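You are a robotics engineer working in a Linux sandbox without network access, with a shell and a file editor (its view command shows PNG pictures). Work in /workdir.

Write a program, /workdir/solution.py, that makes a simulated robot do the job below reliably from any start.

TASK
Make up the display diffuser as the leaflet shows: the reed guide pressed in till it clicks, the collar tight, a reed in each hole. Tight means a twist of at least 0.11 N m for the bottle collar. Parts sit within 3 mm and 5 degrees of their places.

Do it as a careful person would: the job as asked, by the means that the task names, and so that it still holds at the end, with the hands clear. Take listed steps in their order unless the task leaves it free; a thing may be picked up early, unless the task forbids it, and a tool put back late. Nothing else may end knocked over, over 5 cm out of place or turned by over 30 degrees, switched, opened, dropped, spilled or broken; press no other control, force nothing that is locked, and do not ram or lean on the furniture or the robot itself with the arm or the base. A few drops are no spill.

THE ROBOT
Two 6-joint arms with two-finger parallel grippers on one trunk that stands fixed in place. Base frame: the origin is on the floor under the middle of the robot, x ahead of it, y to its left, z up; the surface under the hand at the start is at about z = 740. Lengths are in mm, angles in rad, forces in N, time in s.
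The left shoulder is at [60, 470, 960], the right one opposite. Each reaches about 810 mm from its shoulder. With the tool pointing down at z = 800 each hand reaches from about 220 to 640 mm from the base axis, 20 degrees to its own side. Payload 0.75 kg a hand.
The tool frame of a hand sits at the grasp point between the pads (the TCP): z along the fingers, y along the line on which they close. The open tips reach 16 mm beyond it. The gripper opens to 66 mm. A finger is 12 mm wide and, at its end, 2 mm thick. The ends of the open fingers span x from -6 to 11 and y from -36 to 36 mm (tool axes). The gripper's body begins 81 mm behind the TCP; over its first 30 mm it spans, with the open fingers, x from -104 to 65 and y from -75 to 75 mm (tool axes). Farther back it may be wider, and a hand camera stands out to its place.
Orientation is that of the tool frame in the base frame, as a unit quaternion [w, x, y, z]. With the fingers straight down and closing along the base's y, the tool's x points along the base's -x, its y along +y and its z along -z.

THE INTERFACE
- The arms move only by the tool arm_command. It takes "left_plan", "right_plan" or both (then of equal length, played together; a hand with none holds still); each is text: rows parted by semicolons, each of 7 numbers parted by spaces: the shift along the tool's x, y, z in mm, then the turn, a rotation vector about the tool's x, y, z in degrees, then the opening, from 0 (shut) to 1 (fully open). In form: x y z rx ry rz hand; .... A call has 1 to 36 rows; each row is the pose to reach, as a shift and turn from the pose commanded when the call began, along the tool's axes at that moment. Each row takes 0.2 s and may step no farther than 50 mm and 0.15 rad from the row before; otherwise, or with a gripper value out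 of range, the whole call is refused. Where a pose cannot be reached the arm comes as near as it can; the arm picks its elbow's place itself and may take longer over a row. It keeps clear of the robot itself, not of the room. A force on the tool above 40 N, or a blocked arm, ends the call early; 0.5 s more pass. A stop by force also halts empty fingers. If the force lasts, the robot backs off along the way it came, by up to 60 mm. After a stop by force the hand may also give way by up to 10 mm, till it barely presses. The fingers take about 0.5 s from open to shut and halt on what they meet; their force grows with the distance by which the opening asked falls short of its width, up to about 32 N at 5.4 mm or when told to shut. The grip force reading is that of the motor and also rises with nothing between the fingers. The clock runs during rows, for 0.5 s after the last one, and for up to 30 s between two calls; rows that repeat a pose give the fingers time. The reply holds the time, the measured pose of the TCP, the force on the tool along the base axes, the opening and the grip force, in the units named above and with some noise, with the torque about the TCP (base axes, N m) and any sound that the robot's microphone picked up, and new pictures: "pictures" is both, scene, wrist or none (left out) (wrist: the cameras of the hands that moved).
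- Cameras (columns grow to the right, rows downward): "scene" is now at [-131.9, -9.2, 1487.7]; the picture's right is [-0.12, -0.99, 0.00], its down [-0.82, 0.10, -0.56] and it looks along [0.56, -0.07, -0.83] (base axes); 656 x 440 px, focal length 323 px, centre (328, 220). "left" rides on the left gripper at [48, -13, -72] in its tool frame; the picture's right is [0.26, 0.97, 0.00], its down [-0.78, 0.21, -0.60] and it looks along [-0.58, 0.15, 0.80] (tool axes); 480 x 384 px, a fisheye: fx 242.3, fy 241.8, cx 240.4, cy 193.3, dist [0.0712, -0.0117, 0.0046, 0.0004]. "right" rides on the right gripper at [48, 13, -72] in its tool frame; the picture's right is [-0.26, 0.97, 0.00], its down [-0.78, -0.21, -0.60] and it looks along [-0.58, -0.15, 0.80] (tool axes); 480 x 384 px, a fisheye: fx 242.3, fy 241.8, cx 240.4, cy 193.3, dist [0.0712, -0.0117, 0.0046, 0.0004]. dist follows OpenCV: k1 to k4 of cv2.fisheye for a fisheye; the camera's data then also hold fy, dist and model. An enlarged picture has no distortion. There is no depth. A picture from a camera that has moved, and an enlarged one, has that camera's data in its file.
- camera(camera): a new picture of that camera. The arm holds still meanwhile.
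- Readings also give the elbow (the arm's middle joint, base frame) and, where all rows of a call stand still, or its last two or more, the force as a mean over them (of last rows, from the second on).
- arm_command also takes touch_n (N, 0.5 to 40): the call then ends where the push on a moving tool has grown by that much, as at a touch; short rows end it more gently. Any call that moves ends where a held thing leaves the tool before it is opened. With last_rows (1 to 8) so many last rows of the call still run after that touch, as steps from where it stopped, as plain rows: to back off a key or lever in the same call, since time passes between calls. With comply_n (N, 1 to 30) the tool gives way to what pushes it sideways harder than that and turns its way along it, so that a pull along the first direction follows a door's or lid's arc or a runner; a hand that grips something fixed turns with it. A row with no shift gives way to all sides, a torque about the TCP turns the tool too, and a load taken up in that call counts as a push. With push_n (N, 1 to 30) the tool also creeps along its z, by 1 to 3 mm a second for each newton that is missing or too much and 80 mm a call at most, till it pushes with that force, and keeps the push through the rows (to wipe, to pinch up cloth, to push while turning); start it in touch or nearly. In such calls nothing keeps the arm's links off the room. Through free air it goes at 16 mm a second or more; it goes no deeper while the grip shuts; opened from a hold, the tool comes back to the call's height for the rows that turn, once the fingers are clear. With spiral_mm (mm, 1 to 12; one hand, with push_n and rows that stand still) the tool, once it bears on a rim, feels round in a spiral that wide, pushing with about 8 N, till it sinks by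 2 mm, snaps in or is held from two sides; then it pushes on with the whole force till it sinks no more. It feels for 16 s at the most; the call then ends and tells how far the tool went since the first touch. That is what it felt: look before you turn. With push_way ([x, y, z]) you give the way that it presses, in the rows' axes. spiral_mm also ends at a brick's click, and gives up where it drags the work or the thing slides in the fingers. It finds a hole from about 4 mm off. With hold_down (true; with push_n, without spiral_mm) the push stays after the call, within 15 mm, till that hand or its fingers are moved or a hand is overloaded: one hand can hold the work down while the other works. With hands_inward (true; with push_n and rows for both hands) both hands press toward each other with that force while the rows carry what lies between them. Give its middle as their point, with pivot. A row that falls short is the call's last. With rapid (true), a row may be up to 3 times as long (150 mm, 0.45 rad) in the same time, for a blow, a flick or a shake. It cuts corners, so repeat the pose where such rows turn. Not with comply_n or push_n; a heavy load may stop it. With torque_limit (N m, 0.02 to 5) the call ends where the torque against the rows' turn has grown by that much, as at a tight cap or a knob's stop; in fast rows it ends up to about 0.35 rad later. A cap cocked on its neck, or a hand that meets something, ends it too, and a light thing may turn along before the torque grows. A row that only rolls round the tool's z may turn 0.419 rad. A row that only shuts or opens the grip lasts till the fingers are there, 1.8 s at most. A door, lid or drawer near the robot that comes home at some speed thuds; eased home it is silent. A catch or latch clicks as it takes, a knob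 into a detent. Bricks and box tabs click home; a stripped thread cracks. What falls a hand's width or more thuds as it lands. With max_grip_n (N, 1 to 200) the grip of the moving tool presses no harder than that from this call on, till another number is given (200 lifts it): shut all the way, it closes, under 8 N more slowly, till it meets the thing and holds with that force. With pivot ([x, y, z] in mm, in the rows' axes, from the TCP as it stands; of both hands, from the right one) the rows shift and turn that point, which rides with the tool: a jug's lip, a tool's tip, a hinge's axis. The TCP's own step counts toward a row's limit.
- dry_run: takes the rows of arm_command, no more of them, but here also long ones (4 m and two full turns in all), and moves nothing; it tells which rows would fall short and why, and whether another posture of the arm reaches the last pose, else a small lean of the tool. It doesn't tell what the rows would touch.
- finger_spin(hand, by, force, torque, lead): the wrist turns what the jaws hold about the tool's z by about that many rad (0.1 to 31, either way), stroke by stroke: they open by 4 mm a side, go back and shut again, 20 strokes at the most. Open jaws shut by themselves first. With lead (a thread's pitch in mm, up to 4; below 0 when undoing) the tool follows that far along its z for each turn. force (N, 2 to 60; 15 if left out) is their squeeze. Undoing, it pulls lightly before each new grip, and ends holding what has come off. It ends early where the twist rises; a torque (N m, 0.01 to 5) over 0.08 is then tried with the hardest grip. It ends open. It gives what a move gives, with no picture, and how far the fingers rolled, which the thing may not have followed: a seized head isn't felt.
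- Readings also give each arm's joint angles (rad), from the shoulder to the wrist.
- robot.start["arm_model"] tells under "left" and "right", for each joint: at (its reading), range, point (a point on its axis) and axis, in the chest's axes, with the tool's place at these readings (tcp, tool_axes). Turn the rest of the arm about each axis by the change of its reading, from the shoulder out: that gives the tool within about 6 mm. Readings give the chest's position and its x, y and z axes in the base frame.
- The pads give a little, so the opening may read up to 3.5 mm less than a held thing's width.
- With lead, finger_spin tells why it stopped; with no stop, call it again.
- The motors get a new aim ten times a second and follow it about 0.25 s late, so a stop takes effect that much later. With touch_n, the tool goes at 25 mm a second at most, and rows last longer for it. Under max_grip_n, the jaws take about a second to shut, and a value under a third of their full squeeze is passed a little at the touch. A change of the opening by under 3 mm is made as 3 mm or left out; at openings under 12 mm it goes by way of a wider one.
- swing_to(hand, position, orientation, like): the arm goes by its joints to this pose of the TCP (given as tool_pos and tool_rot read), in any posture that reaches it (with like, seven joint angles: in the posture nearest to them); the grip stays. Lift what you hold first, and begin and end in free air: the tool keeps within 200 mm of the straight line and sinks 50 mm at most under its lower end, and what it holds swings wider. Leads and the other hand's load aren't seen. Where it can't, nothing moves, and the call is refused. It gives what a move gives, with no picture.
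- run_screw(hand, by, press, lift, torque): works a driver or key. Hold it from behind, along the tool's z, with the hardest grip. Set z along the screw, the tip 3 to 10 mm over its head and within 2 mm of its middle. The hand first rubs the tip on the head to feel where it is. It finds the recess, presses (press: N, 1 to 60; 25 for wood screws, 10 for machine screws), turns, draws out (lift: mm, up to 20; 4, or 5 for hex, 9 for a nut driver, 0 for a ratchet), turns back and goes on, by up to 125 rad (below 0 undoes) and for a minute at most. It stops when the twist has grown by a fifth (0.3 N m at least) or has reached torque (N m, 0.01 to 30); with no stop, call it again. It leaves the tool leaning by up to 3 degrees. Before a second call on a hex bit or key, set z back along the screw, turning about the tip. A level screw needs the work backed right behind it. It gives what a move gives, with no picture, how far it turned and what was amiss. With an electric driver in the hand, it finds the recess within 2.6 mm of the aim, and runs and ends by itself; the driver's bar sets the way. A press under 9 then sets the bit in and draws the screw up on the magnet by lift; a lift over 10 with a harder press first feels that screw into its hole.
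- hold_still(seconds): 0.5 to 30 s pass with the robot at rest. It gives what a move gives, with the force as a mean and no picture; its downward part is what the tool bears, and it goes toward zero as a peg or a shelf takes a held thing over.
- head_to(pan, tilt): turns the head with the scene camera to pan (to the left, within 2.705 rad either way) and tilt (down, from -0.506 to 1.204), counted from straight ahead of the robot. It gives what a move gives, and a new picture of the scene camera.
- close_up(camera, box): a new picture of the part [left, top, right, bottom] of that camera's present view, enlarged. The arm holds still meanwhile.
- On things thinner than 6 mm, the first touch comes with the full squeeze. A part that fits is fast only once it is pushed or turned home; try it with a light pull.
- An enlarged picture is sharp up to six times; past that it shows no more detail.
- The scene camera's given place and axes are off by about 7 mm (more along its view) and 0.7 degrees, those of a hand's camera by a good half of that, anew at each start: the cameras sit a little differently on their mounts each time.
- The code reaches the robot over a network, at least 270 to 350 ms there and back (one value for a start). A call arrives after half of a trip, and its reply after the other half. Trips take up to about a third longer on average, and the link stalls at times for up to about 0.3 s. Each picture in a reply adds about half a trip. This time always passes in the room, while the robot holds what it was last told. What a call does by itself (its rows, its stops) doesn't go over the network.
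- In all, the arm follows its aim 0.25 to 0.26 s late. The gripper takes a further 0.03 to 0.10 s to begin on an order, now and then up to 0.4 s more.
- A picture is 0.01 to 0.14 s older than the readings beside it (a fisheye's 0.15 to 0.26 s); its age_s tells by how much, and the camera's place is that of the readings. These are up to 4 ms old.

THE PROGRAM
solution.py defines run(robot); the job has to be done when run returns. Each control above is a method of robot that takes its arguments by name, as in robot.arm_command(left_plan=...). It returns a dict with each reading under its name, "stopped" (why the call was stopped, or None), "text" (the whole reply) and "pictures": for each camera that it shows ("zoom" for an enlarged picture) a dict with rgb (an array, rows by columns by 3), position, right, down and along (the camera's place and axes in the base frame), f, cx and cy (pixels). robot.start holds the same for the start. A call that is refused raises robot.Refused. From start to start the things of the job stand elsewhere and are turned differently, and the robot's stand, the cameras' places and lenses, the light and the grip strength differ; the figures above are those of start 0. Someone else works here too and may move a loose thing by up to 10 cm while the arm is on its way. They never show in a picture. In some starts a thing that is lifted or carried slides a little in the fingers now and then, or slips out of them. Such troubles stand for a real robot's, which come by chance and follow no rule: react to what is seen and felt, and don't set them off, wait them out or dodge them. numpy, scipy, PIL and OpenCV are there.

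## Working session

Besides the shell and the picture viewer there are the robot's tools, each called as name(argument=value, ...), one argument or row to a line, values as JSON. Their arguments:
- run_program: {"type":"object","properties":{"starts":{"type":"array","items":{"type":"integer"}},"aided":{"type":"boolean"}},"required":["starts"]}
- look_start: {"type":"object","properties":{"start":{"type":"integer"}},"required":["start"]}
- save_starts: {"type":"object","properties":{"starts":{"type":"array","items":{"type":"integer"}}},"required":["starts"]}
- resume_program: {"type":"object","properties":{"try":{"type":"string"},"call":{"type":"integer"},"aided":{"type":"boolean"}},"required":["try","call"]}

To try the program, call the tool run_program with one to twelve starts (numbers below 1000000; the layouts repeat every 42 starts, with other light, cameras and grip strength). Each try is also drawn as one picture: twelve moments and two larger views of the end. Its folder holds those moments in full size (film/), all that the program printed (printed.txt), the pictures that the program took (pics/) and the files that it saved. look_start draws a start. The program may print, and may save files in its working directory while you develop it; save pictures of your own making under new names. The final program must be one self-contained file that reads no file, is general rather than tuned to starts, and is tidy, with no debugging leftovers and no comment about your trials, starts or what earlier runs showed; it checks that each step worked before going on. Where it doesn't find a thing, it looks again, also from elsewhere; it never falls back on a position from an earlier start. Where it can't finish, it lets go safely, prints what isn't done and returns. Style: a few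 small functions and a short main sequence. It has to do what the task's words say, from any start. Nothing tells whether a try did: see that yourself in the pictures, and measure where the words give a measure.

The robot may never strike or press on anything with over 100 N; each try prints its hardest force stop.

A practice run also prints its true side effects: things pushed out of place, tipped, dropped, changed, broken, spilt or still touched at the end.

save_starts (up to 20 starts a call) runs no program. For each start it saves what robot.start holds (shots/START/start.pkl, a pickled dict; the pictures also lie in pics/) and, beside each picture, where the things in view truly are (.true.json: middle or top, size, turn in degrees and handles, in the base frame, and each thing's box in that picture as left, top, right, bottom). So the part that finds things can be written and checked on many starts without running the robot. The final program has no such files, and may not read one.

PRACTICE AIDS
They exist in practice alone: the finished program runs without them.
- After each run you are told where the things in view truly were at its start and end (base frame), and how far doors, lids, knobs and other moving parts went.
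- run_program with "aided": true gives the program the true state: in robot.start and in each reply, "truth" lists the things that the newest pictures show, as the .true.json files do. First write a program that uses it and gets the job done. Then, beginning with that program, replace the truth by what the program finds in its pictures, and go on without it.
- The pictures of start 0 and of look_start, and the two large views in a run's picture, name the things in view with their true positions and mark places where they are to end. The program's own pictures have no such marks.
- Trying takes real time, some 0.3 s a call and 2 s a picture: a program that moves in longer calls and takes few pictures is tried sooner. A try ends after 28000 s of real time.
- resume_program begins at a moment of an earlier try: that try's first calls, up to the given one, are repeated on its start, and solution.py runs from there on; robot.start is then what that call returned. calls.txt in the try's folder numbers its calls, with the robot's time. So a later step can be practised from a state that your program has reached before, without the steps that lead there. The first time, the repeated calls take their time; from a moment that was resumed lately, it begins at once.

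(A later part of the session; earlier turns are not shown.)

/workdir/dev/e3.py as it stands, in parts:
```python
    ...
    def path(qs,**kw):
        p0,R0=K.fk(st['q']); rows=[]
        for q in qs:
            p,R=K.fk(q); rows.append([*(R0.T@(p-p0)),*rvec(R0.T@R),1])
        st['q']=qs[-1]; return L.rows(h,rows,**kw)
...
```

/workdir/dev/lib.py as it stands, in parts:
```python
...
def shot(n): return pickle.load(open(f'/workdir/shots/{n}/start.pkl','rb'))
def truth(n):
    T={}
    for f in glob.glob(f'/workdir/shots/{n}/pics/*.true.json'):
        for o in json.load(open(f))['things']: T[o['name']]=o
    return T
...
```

```bash
cd /workdir; cat src/p8*.py; cat dev/lib.py dev/t21.py dev/t32.py dev/t35.py dev/calls.py dev/mont.py
```

```text
# ---------------------------------------------------------------- the job

THREAD_PITCH = 3.0


def in_place(bench, arm, shape, target, centre, slack):
    """Whether two cameras show a part upright with its middle at this point of the target."""
    expected = Body(shape, centre)
    others = [body.hull() for body in bench.parts.values() if body.shape not in (shape, target.shape)]
    views = anchored(bench, arm, arm, target, (centre + target.p) / 2, target.shape.size + 30, [expected.hull(), *others])
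    seen = search_near(views, expected, 4, 0.05)
    bench.parts[shape] = Body(shape, seen.p)
    return seen.support > 0.4 and length(seen.p - centre) < slack and angle(seen.axis, UP) < 0.08


def seat_bottle(bench):
    plinth = bench.plinth
    arm = fetch(bench, BOTTLE, plinth.p + 43 * UP, 0.75)
    lower_into(bench, arm, plinth, plinth.p + 17 * UP, 17, 13)
    let_go(bench, arm)
    if not in_place(bench, arm, BOTTLE, plinth, plinth.p + 43 * UP, 3):
        raise Setback('the bottle does not stand in the recess')
    bench.parts[BOTTLE].p[2] = plinth.p[2] + 43


def press_home(bench, arm, bottle):
    """Press on the middle of the guide with the shut fingers; true if it clicked."""
    spin, lean = grid(np.arange(24) * np.pi / 12, np.arange(-0.4, 0.41, 0.1))
    R, face = facing(spin, lean), bottle.p + 51 * UP
    tips = np.column_stack([3 + 5 * np.clip(lean / 0.1, -1, 1), 0 * lean, 0 * lean + 16.5])
    p = face - np.einsum('nij,nj->ni', R, tips)
    best = np.argmin(rate(bench, arm, p, R, 0, 30, [bottle, bench.parts[GUIDE]]) + np.abs(lean))
    p, R, tip = p[best], R[best], tips[best]
    visit(bench, arm, p + 30 * UP, R)
    anchored(bench, arm, arm, bottle, bottle.p, 70, [bench.parts[GUIDE].hull()])
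    arm.grip(0)
    arm.poise(p + 5 * UP, R, tip, within=1.0)
    arm.feel(-12 * UP)
    forces = [0.0, 0.0]
    while len(forces) < 30 and np.mean(forces[-2:]) < (24 if arm.heard else 33) and arm.bear(2.0, face, tip):
        forces.append(arm.force[2])
    arm.ease()
    arm.glide(p + 30 * UP, R)
    arm.grip(JAWS)
    return bool(arm.heard) or max(forces) > 30


def seat_guide(bench):
    bottle = bench.parts[BOTTLE]
    centre = bottle.p + 43.5 * UP
    arm = fetch(bench, GUIDE, centre, 0.45)
    arm.heard = ''
    lower_into(bench, arm, bottle, bottle.p + 43 * UP, 6, 3)
    let_go(bench, arm)
    if not in_place(bench, arm, GUIDE, bottle, centre, 3.5):
        raise Setback('the reed guide does not sit in the neck')
    if not (press_home(bench, arm, bottle) and in_place(bench, arm, GUIDE, bottle, centre, 2.5)):
        raise Setback('the reed guide has not gone home')


def twist(arm, press, most):
    """Turn the held collar clockwise as far as the arm goes, bearing down on it; the twists felt on the way."""
    (p, R), middle, path = arm.pose(), arm.carried().p, [arm.q]
    for turned in np.arange(0.12, most, 0.12):
        Q = turn(-turned * UP)
        q = arm.joints(middle + Q @ (p - middle) - turned / (2 * np.pi) * THREAD_PITCH * UP, Q @ R, path[-1])
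        if not within(q):
            break
        path.append(q)
    for share in (0.5, 1):
        arm.load = -share * press
        arm.follow([path[0] + arm.sag(path[0])])
    aims, twists = arm.aims(path), []
    for k in range(1, len(aims), 4):
        free = arm.follow(aims[k:k + 4])
        twists.append(arm.torque[2])
        if not free or twists[-1] > 0.45 or sum(felt > 0.2 for felt in twists[-4:]) > 3:
            break
    arm.load = 0.0
    return twists


def best_stroke(bench, arm, collar):
    """The hold on the collar, and the tool's axes, from which the hand can turn it far with little lean."""
    spins, strokes = bearing(collar.p - arm.shoulder) + np.arange(2.4, -2.41, -0.1), []
    for lean in np.arange(0, 0.61, 0.1):
        own = facing(0, lean).T
        held, R = Body(COLLAR, PAD * UP - COLLAR.grips[0] * own[:, 2], own), facing(spins, lean)
        p = collar.p - R @ held.p
        free = np.isfinite(rate(bench, arm, p, R, opening_for(COLLAR), run_up(held), bench.parts.values()))
        bounds = np.flatnonzero(np.diff(np.r_[0, free, 0])).reshape(-1, 2)
        strokes += [(0.1 * (end - start - 1) - 4 * lean, 0.1 * (end - start - 1), held, R[start]) for start, end in bounds]
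    if not strokes:
        raise Failed('no hand can turn the collar')
    return max(strokes, key=lambda stroke: stroke[0])[1:]


def tighten(bench, arm, bottle):
    """Turn the collar, stroke by stroke, till it is down and turns no more on its thread."""
    home, tight = bottle.p + 41 * UP, 0
    for _ in range(16):
        collar = bench.parts[COLLAR]
        span, held, R = best_stroke(bench, arm, collar)
        visit(bench, arm, collar.p - R @ held.p - run_up(held) * R[:, 2], R, opening_for(COLLAR))
        if not in_place(bench, arm, COLLAR, bottle, np.r_[home[:2], collar.p[2]], 4):
            raise Setback('the collar does not sit straight on the neck')
        collar = bench.parts[COLLAR]
        if tight >= 4 and collar.p[2] < home[2] + 2:
            return
        clasp(arm, collar, held, R)
        tight += sum(felt > 0.2 for felt in twist(arm, 19, span))
        let_go(bench, arm)
    raise Setback('the collar does not get tight')


def screw_collar(bench):
    bottle = bench.parts[BOTTLE]
    arm = fetch(bench, COLLAR, bottle.p + 47 * UP, 0.45)
    lower_into(bench, arm, bottle, bottle.p + 51 * UP, 16, 5)
    twist(arm, 10, 2.5)
    let_go(bench, arm)
    tighten(bench, arm, bottle)


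def watch(bench, watcher):
    """Put a hand's camera beside the bottle, across the sight of the head's."""
    R = facing(-watcher.side * np.pi / 2, 0.3)
    travel(bench, watcher, bench.parts[COLLAR].p + [0, 200 * watcher.side, 160] - R @ watcher.mount[0], R)


def find_holes(bench, arm, watcher):
    """The top of the guide, turned so that its holes lie where the pictures are darkest."""
    collar = bench.parts[COLLAR]
    views = anchored(bench, arm, watcher, collar, collar.p + 10 * UP, 35, [])
    mouths = [Body(MOUTH, collar.p + 10 * UP, turn(yaw * UP)) for yaw in np.radians(np.arange(0, 72, 3))]
    mouth = min(mouths, key=lambda mouth: sum(view.sample(view.tone, view.project(mouth.at(MOUTH.holes - UP))).sum()
                                              for view in views))
    mouth = search(views, [mouth], np.zeros((1, 3)), 0.8, [1, 1, 1, 0.005, 0.005, 0.05], 1)
    if mouth.support < 0.4:
        raise Setback('the holes of the guide are not to be seen')
    return mouth


def find_reeds(bench, count, refuted):
    """Look for so many loose reeds, leaving out the places where there has turned out to be none."""
    bench.lying = []
    for views in lookouts(bench):
        for reed in bench.reeds_in(views):
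            if len(bench.lying) < count and all(np.median(other.distance(reed.hull())) > 6 for other in bench.lying + refuted):
                bench.lying.append(reed)
        if bench.lying:
            return
    raise Failed('a reed is nowhere to be seen')


def take_reed(bench, arm, watcher):
    """Take the loose reed that is easiest to take, by one of its ends."""
    ways = []
    for k, reed in enumerate(list(bench.lying)):
        for R in (reed.R, reed.R * [1, -1, -1]):
            bench.lying[k] = Body(REED, reed.p, R)
            ways += [(pick.cost + 2 * abs(lean_of(pick.held) - np.pi / 2) - 3 * reed.merit, k, R, pick)
                     for pick in picks(bench, arm, bench.lying[k], np.radians([60, 75, 90, 105]))]
        bench.lying[k] = reed
    if not ways:
        raise Setback('no reed can be taken')
    _, k, R, pick = min(ways, key=lambda way: way[0])
    aside = (pick.p[1] - bench.plinth.p[1]) * arm.side > 60
    take(bench, pick, Body(REED, bench.lying.pop(k).p, R), watcher if aside else None)


def hanging(arm, point):
    """The tool pose at which the held reed hangs straight down with its tip at a point."""
    p = point
    for _ in range(3):
        p, R = upright(arm, facing(bearing(p - arm.shoulder - arm.errors[12:15]), lean_of(arm.held)), point)
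    return p, R


def sight_reed(bench, arm, watcher, mouth):
    """See from two sides how the reed hangs; true if it was about as thought."""
    reed, bunch = arm.carried(), mouth.p + COLLAR.corners * [0.65, 0.65, 5] + 60 * UP
    views = anchored(bench, arm, watcher, mouth, mouth.p + 70 * UP, 115, [body.hull() for body in (reed, *bench.standing)])
    views = [view.without([bunch] if bench.standing else []) for view in views]
    pad, across, steps = reed.at(REED.grips[0] * UP), arm.pose()[1][:, 1], np.arange(-8, 9)
    swings = [turn(a * across + b * np.cross(across, UP)) for a, b, _ in box(np.arange(-0.2, 0.21, 0.02), (-0.02, 0, 0.02), 0)]
    seen = search(views, [Body(REED, pad + Q @ (reed.p - pad), Q @ reed.R) for Q in swings], box(steps, steps, 0), 1.0,
                  [2, 2, 0.01, 0.02, 0.02, 0.02], 4)
    if len(views) < 2 or seen.support < 0.5:
        return False
    arm.carry(seen)
    return angle(seen.axis, reed.axis) < 0.03


def stand_reed(bench, arm, watcher, mouth, hole):
    """Lower the held reed through a hole and let it go."""
    beside = mouth.p + [-28, 28 * arm.side, 28]
    for attempt in range(8):
        if attempt:
            arm.glide(*hanging(arm, beside))
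        else:
            travel(bench, arm, *hanging(arm, beside))
        if not sight_reed(bench, arm, watcher, mouth):
            continue
        arm.glide(*hanging(arm, hole + 20 * UP))
        arm.poise(*hanging(arm, hole + 9 * UP), arm.held.at(REED.foot))
        if arm.feel(-22 * UP):
            break
        arm.glide(*hanging(arm, hole + 25 * UP))
    else:
        raise Setback('the reed does not go into its hole')
    p, R = hanging(arm, hole - 70 * UP)
    arm.glide(p, R, step=6)
    arm.grip(14)
    back = heading(bearing(-R[:, 2]))
    arm.glide(p + 25 * UP + 10 * back, R)
    arm.glide(p + 50 * UP + 100 * back, R)


def standing_reed(bench, arm, watcher, mouth, hole):
    """The reed that stands in a hole, or None."""
    hulls = [reed.hull() for reed in bench.standing]
    views = anchored(bench, arm, watcher, mouth, mouth.p + 55 * UP, 80, hulls)
    views = [view.without([*hulls, bench.parts[COLLAR].hull(), bench.parts[BOTTLE].hull()]) for view in views]
    leans = np.arange(-0.08, 0.081, 0.02)
    reeds = [Body(REED, hole + 10 * R[:, 2], R) for R in turn(box(leans, leans, 0))]
    reed = search(views, reeds, box((-1, 0, 1), (-1, 0, 1), 0), 0.8, [1, 1, 0.01, 0.02, 0.02, 0.02], 3)
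    return reed if reed.support > 0.5 and reed.count > 30 else None


def add_reeds(bench):
    arm, watcher = nearest_first(bench, bench.rails[1].p)
    park(bench)
    find_reeds(bench, 5, [])
    watch(bench, watcher)
    mouth = find_holes(bench, arm, watcher)
    for hole in sorted(mouth.at(MOUTH.holes), key=lambda hole: -length(hole - arm.shoulder)):
        for _ in range(5):
            try:
                if not bench.lying:
                    find_reeds(bench, 5 - len(bench.standing), [])
                take_reed(bench, arm, watcher)
                if watcher.parked:
                    watch(bench, watcher)
                stand_reed(bench, arm, watcher, mouth, hole)
                reed = standing_reed(bench, arm, watcher, mouth, hole)
                if not reed:
                    raise Setback('the reed does not stand in its hole')
                bench.standing.append(reed)
                break
            except Setback as setback:
                print(setback)
                recover(bench)
                bench.lying = []
        else:
            raise Failed('a reed is missing')


def recover(bench):
    """After a setback, put down what is held and get the hands up."""
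    for arm in bench.arms:
        try:
            if arm.held:
                put_down(bench, arm, arm)
        except Setback as setback:
            print(setback)
        if not arm.parked:
            arm.grip(max(arm.opening, min(arm.width + 20, JAWS)))
            p, R = arm.pose()
            arm.glide(p - 30 * R[:, 2], R)


def run(robot):
    bench = set_up(robot)
    for shape in (BOTTLE, GUIDE, COLLAR):
        locate(bench, shape)
    for shape, step in ((BOTTLE, seat_bottle), (GUIDE, seat_guide), (COLLAR, screw_collar)):
        for attempt in range(5):
            try:
                if attempt:
                    locate(bench, shape)
                bench.find_plinth(0)
                step(bench)
                break
            except Setback as setback:
                print(setback)
                recover(bench)
        else:
            raise Failed('the %s is not fitted' % shape.name)
    add_reeds(bench)
    park(bench)
import glob,pickle,json,time,sys,os
sys.path.insert(0,'/workdir/dev')
for _f in sorted(glob.glob('/workdir/src/p*.py')): exec(compile(open(_f).read(),_f,'exec'))
from PIL import Image
from mont import mont
np.set_printoptions(precision=2, suppress=True, linewidth=200)
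def loadlog(n): return pickle.load(open(f'/workdir/runs/{n}/log.pkl','rb'))
def shot(n): return pickle.load(open(f'/workdir/shots/{n}/start.pkl','rb'))
def truth(n):
    T={}
    for f in glob.glob(f'/workdir/shots/{n}/pics/*.true.json'):
        for o in json.load(open(f))['things']: T[o['name']]=o
    return T
def draw(view,P,z=2,col=(0,255,0),im=None,r=14):
    if im is None: im=cv2.resize(view.rgb,None,fx=z,fy=z,interpolation=cv2.INTER_CUBIC)
    for u in view.project(np.asarray(P,float).reshape(-1,3)):
        if np.abs(u).max()<5000: cv2.circle(im,tuple(np.int32(((u+.5)*z-.5)*16)),r,col,-1,cv2.LINE_AA,4)
    return im
COL=[(200,0,0),(0,140,0),(0,0,220),(200,120,0),(150,0,150),(0,150,150),(0,0,0)]
def plot(series,title='',w=500,h=300,lines=False):
    im=np.full((h,w,3),255,np.uint8); S=[(np.asarray(x,float),np.asarray(y,float)) for x,y in series if len(x)]
    X=np.concatenate([s[0] for s in S]); Y=np.concatenate([s[1] for s in S]); x0,x1,y0,y1=X.min(),X.max()+1e-9,Y.min(),Y.max()+1e-9
    f=lambda x,y:np.int32(np.column_stack([45+(x-x0)/(x1-x0)*(w-55),h-20-(y-y0)/(y1-y0)*(h-40)]))
    for t in np.linspace(0,1,5):
        u=f(np.array([x0+t*(x1-x0)]),np.array([y0+t*(y1-y0)]))[0]; cv2.line(im,(45,u[1]),(w,u[1]),(225,)*3); cv2.line(im,(u[0],20),(u[0],h-20),(225,)*3)
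        cv2.putText(im,'%.3g'%(y0+t*(y1-y0)),(0,u[1]+4),0,.38,(0,0,0)); cv2.putText(im,'%.4g'%(x0+t*(x1-x0)),(u[0]-25,h-5),0,.38,(0,0,0))
    for k,(x,y) in enumerate(S):
        P=f(x,y)
        if lines: cv2.polylines(im,[P],False,COL[k%7],1,cv2.LINE_AA)
        else:
            for u in P: cv2.circle(im,tuple(u),2,COL[k%7],-1)
    cv2.putText(im,title,(60,14),0,.45,(0,0,0)); return im
def views_of(run):
    log=loadlog(run); out=[]; T=None; B=None
    for n,kw,r in log:
        if n=='mark' and kw['tag']=='view':
            v=View(list(log[r['index']][2]['pictures'].values())[0]).placed(r['p'],r['R']); v.kind=r['kind']; v.cam=r['cam']; v.solids=r['solids']; out.append(v)
        if n=='mark' and kw['tag']=='truth': T=r['truth']
        if n=='mark' and kw['tag']=='board': B=r
    b=Board(B['centre'][:2],np.arctan2(B['R'][1,0],B['R'][0,0])); shift=np.r_[b.centre[:2]-T['diffuser parts board']['centre'][:2],0]
    return out,T,b,shift
from lib import *
RUNS=[f'025_start{s}' for s in (8,5,10,14,9,7)]+[f'026_start{s}' for s in (0,1,2,3,4,6,11,12,13,15,16,18)]
NAMES={'bottle':'diffuser bottle','reed guide':'reed guide','collar':'bottle collar'}
if not os.path.exists('/tmp/data.pkl'):
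    D={}
    for r in RUNS:
        V,T,b,sh=views_of(r); D[r]=([dict(v.__dict__,tone=None) for v in V],T,b.centre[:2],sh)
    pickle.dump(D,open('/tmp/data.pkl','wb'))
def data():
    for r,(V,T,c,sh) in pickle.load(open('/tmp/data.pkl','rb')).items():
        W=[]
        for d in V:
            v=object.__new__(View); v.__dict__.update(d); v.tone=cv2.GaussianBlur(np.sqrt(v.rgb.astype(np.float32)+4),(0,0),0.7); W.append(v)
        yield r,W,T,Board(c,0),sh
if __name__=='__main__':
    ims=[]
    for r,V,T,b,sh in data():
        cell=1.0; x,y=np.meshgrid(np.arange(160,b.centre[0]+260,cell),b.centre[1]+np.arange(-400,400,cell),indexing='ij'); P=np.stack([x,y,0*x+760],-1)
        best=np.zeros(x.shape,np.float32); rgb=np.zeros(x.shape+(3,),np.uint8)
        for v in V:
            if v.kind!='tile': continue
            u=v.project(P); t=v.sample(v.tone,u); ok=v.shows(u); rgb[ok]=v.sample(v.rgb,u)[ok]
            dx,dy=(cv2.Sobel(t,-1,*o)/8 for o in((1,0),(0,1))); n=np.sqrt((dx*dx+dy*dy).sum(2)); w=ok/(n+0.5)**1.5
            a,c,e=(cv2.GaussianBlur(np.float32((p*q).sum(2)*w),(0,0),9) for p,q in((dx,dx),(dx,dy),(dy,dy)))
            best=np.maximum(best,(a+e)/2-np.hypot((a-e)/2,c))
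        pk=np.argwhere((best==cv2.dilate(best,np.ones((31,31))))&(best>0.02)); 
        for i,j in pk: cv2.circle(rgb,(j,i),4,(0,0,255),-1); cv2.putText(rgb,'%.0f'%(100*best[i,j]),(j+5,i),0,.5,(0,0,255),2)
        out=[]
        for k,n in NAMES.items():
            c=np.array(T[n]['centre'])+sh; d=length(P[pk[:,0],pk[:,1],:2]-c[:2]); i=d.argmin(); out.append('%s d=%.0f s=%.0f'%(k,d[i],100*best[tuple(pk[i])]))
        print(r,len(pk),out); ims.append(rgb[:520])
    mont(ims[:9],'/tmp/m.png',3,.8)
from t21 import *
class Sc: pass
def bench_of(V,b):
    s=Sc(); s.board=b; s.view=[v for v in V if v.kind=='whole'][0].without_robot(); return Bench(s,[])
if __name__=='__main__':
    ims=[]
    for r,V,T,b,sh in data():
        t=time.time(); B=bench_of(V,b); v=B.scene.view
        print(r,'platform %.1f'%(B.platform.p[0]-sh[0]),'leaflet',B.leaflet.p[:2]-b.centre[:2],'yaw %.0f'%np.degrees(bearing(B.leaflet.R[:,0])),'%.1f'%(time.time()-t))
        im=draw(v,B.leaflet.at(LEAFLET.edges(None)[0]),1,r=20); im=draw(v,B.platform.p+box(0,np.arange(-400,400,20),0),1,(255,0,0),im,r=16); ims.append(im[:330])
    mont(ims,'/tmp/m.png',5,.6)
from t32 import *
for r,V,T,b,sh in data():
    t=time.time(); B=bench_of(V,b); tiles=[v for v in V if v.kind=='tile']
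    K=B.reeds_in(tiles); t1=time.time()
    o='%2s %.1fs '%(r[9:],t1-t)+' '.join('%.2f'%f.merit for f in K[:8])+' err %.1f %.1f z%.1f'%(max(np.abs((f.p[0]-b.centre[0]+11)%22-11) for f in K[:5]),max(abs(f.p[1]-b.centre[1]+190) for f in K[:5]),K[0].p[2])
    B.lying=K[:5]
    for S in (BOTTLE,COLLAR,GUIDE):
        c=np.array(T[NAMES[S.name]]['centre'])+sh; G=B.guesses(tiles,S,8)
        o+=' | '+S.name[-5:]+' '+' '.join('%.1f%s'%(g.merit,'*' if length(g.p-c)<14 else '') for g in G[:4])
        B.parts[S]=Body(S,c,next((g.R for g in G if length(g.p-c)<14),np.eye(3)))
    print(o,'%.0fs'%(time.time()-t1))
from lib import *
log=loadlog(sys.argv[1]); t0,t1=float(sys.argv[2]),float(sys.argv[3]); h=sys.argv[4] if len(sys.argv)>4 else 'left'; k=0
for n,kw,r in log[1:]:
    if n=='mark': continue
    k+=1
    if t0<=r.get('time',-1)<=t1:
        extra=[l for l in r['text'].split('\n') if not l.startswith(('left_','right_','time','chest','head','left joints','right joints'))]
        print(k,r['time'],n,{a:b for a,b in kw.items() if 'plan' not in a and a not in('position','orientation','like','box')},r[h+'_tool_pos'],'F',r[h+'_contact_force'],'T',r[h+'_wrist_torque'],'w',r[h+'_gripper_width'],r[h+'_grip_force'],r['stopped'] or '',extra or '')
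import sys,numpy as np
from PIL import Image, ImageDraw
def mont(files,out,cols=2,scale=1.0):
    ims=[Image.open(f).convert('RGB') if isinstance(f,str) else Image.fromarray(f) for f in files]
    if scale!=1: ims=[i.resize((int(i.width*scale),int(i.height*scale)),Image.LANCZOS) for i in ims]
    w=max(i.width for i in ims);h=max(i.height for i in ims)
    rows=(len(ims)+cols-1)//cols
    M=Image.new('RGB',(w*cols,h*rows))
    for k,i in enumerate(ims):
        M.paste(i,((k%cols)*w,(k//cols)*h))
        ImageDraw.Draw(M).text(((k%cols)*w+3,(k//cols)*h+3),files[k].split('/')[-1] if isinstance(files[k],str) else str(k),fill=(0,255,255))
    M.save(out)
if __name__=='__main__':
    mont(sys.argv[3:],'/tmp/m.png',int(sys.argv[1]),float(sys.argv[2]))
```

View /workdir/start0/pics/000_scene.png

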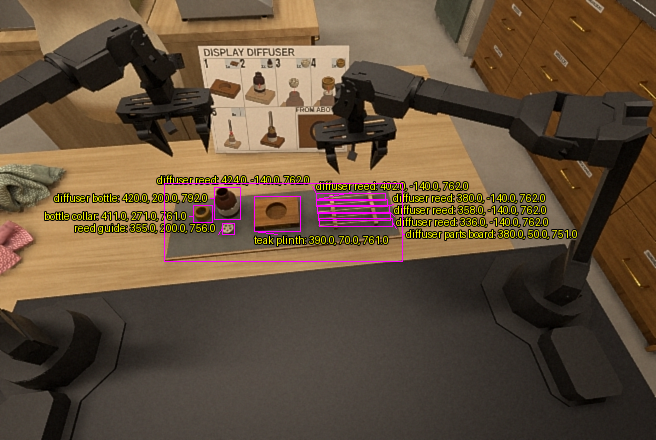

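```bash
cd /workdir; df -h . /tmp | cat; du -sh runs; ls runs/026_start0 runs/026_start0/pics | head -70; cat runs/026_start0/calls.txt | head -5; cat dev/seen.py | head -40; python3 - <<'E'
import sys; sys.path.insert(0,'dev')
from lib import *
print(json.dumps(truth(0),indent=0)[:1500]); s=shot(0); print(s.keys()); print(s['text'])
E
```

```text
Filesystem      Size  Used Avail Use% Mounted on
/dev/vda        252G  3.7G   78G   5% /
/dev/vda        252G  3.7G   78G   5% /
1.9G	runs
runs/026_start0:
calls.txt
film
film.png
log.pkl
pics
printed.txt
solution.py
state_cal.pkl

runs/026_start0/pics:
000_left.json
000_left.png
000_right.json
000_right.png
000_scene.json
000_scene.png
003_scene.json
003_scene.png
004_zoom.json
004_zoom.png
005_zoom.json
005_zoom.png
006_zoom.json
006_zoom.png
007_scene.json
007_scene.png
008_zoom.json
008_zoom.png
009_zoom.json
009_zoom.png
010_zoom.json
010_zoom.png
014_left.json
014_left.png
017_left.json
017_left.png
021_left.json
021_left.png
025_left.json
025_left.png
029_left.json
029_left.png
032_left.json
032_left.png
036_left.json
036_left.png
040_left.json
040_left.png
044_left.json
044_left.png
049_right.json
049_right.png
052_right.json
052_right.png
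056_right.json
056_right.png
060_right.json
060_right.png
063_right.json
063_right.png
067_right.json
067_right.png
071_right.json
071_right.png
074_right.json
074_right.png
078_right.json
078_right.png
080_zoom.json
1 1.7 s swing_to
2 3.8 s swing_to
3 4.3 s camera
4 5.0 s close_up
5 5.6 s close_up
from lib import *
SH={s.name:s for s in(BOTTLE,GUIDE,COLLAR,Plinth,Reed,Mouth)}
log=loadlog(sys.argv[1]); ims=[]; sel=eval('np.s_[%s]'%sys.argv[2]) if len(sys.argv)>2 else np.s_[:]; k=0
fits=[r for n,kw,r in log if n=='mark' and kw['tag']=='fit']; print(len(fits))
for r in np.array(fits)[sel]:
    for i,p,R,hid in r['views']:
        v=View(list(log[i][2]['pictures'].values())[0]).placed(p,R); S=SH[r['name']]
        im=draw(v,S.edges((v.p-r['p'])@r['R'])[0]@r['R'].T+r['p'],1,r=16); im[np.unpackbits(hid)[:im.size//3].reshape(im.shape[:2])>0,2]=110
        cv2.putText(im,r['tag2'],(30,20),0,.6,(255,255,0)); ims.append(im)
mont(ims,'/tmp/m.png',4,0.75)
{
"diffuser bottle": {
"name": "diffuser bottle",
"centre": [
420.0,
200.0,
792.0
],
"size": [
56.0,
56.0,
86.0
],
"yaw": -90.0,
"tilt": 0,
"foot_top_z": [
749.0,
835.0
],
"box": [
211,
97,
253,
144
]
},
"diffuser reed": {
"name": "diffuser reed",
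"centre": [
424.0,
-140.0,
762.0
],
"size": [
3.0,
3.0,
200.0
],
"yaw": -180.0,
"tilt": 90,
"foot_top_z": [
760.0,
763.0
],
"box": [
4,
56,
97,
109
]
},
"reed guide": {
"name": "reed guide",
"centre": [
355.0,
200.0,
756.0
],
"size": [
30.0,
29.0,
15.0
],
"yaw": -56.0,
"tilt": 0,
"foot_top_z": [
749.0,
764.0
],
"box": [
235,
64,
255,
85
]
},
"bottle collar": {
"name": "bottle collar",
"centre": [
411.0,
271.0,
761.0
],
"size": [
42.0,
42.0,
24.0
],
"yaw": 16.0,
"tilt": 0,
"foot_top_z": [
749.0,
773.0
],
"box": [
266,
107,
295,
139
]
},
"diffuser parts board": {
"name": "diffuser parts board",
"centre": [
380.0,
50.0,
751.0
],
"size": [
620.0,
190.0,
23.0
],
"yaw": -90.0,
"tilt": 0,
"foot_top_z": [
740.0,
763.0
],
"box": [
-28,
-38,
367,
176
]
},
"teak plinth": {
"name": "teak plinth",
"centre": [
390.0,
70.0,
761.0
],
"size": [
120.0,
90.0,
24.0
],
"yaw": -90.0,
"tilt": 0,
"foot_top_z": [
749.0,
773.0
],
"box": [
109,
35,
202,
122
]
}
}
dict_keys(['stopped', 'text', 'time', 'left_tool_pos', 'left_tool_rot', 'left_contact_force', 'left_wrist_torque', 'left_gripper_width', 'left_grip_force', 'left_joint angles', 'left_elbow', 'right_tool_pos', 'right_tool_rot', 'right_contact_force', 'right_wrist_torque', 'right_gripper_width', 'right_grip_force', 'right_joint angles', 'right_elbow', 'chest position', 'chest axes', 'head pan, tilt', 'pictures', 'arm_model'])
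time: 0.0
left_tool_pos: [362.3, 207.8, 1051.4]
left_tool_rot: [-0.007, 0.002, 1.0, 0.006]
left_contact_force: [0.1, 0.0, 0.4]
left_wrist_torque: [-0.02, 0.0, 0.04]
left_gripper_width: 66.0
left_grip_force: 0.0
left_joint angles: [0.714, 0.152, 0.0, 1.408, 0.0, 1.602, 0.71]
left_elbow: [138.9, 402.0, 1248.0]
right_tool_pos: [332.3, -118.0, 989.4]
right_tool_rot: [-0.007, -0.002, 1.0, -0.008]
right_contact_force: [-0.4, -0.5, 0.7]
right_wrist_torque: [0.01, 0.02, 0.01]
right_gripper_width: 66.0
right_grip_force: 0.1
right_joint angles: [0.911, 0.323, 0.0, 1.372, 0.002, 1.47, 0.908]
right_elbow: [153.0, -349.9, 1225.9]
chest position: [-0.1, 0.1, 960.1]
chest axes: [[1.0, 0.0, 0.0], [0.0, 1.0, 0.0], [0.0, 0.0, 1.0]]
head pan, tilt: [-0.122, 0.976]
```

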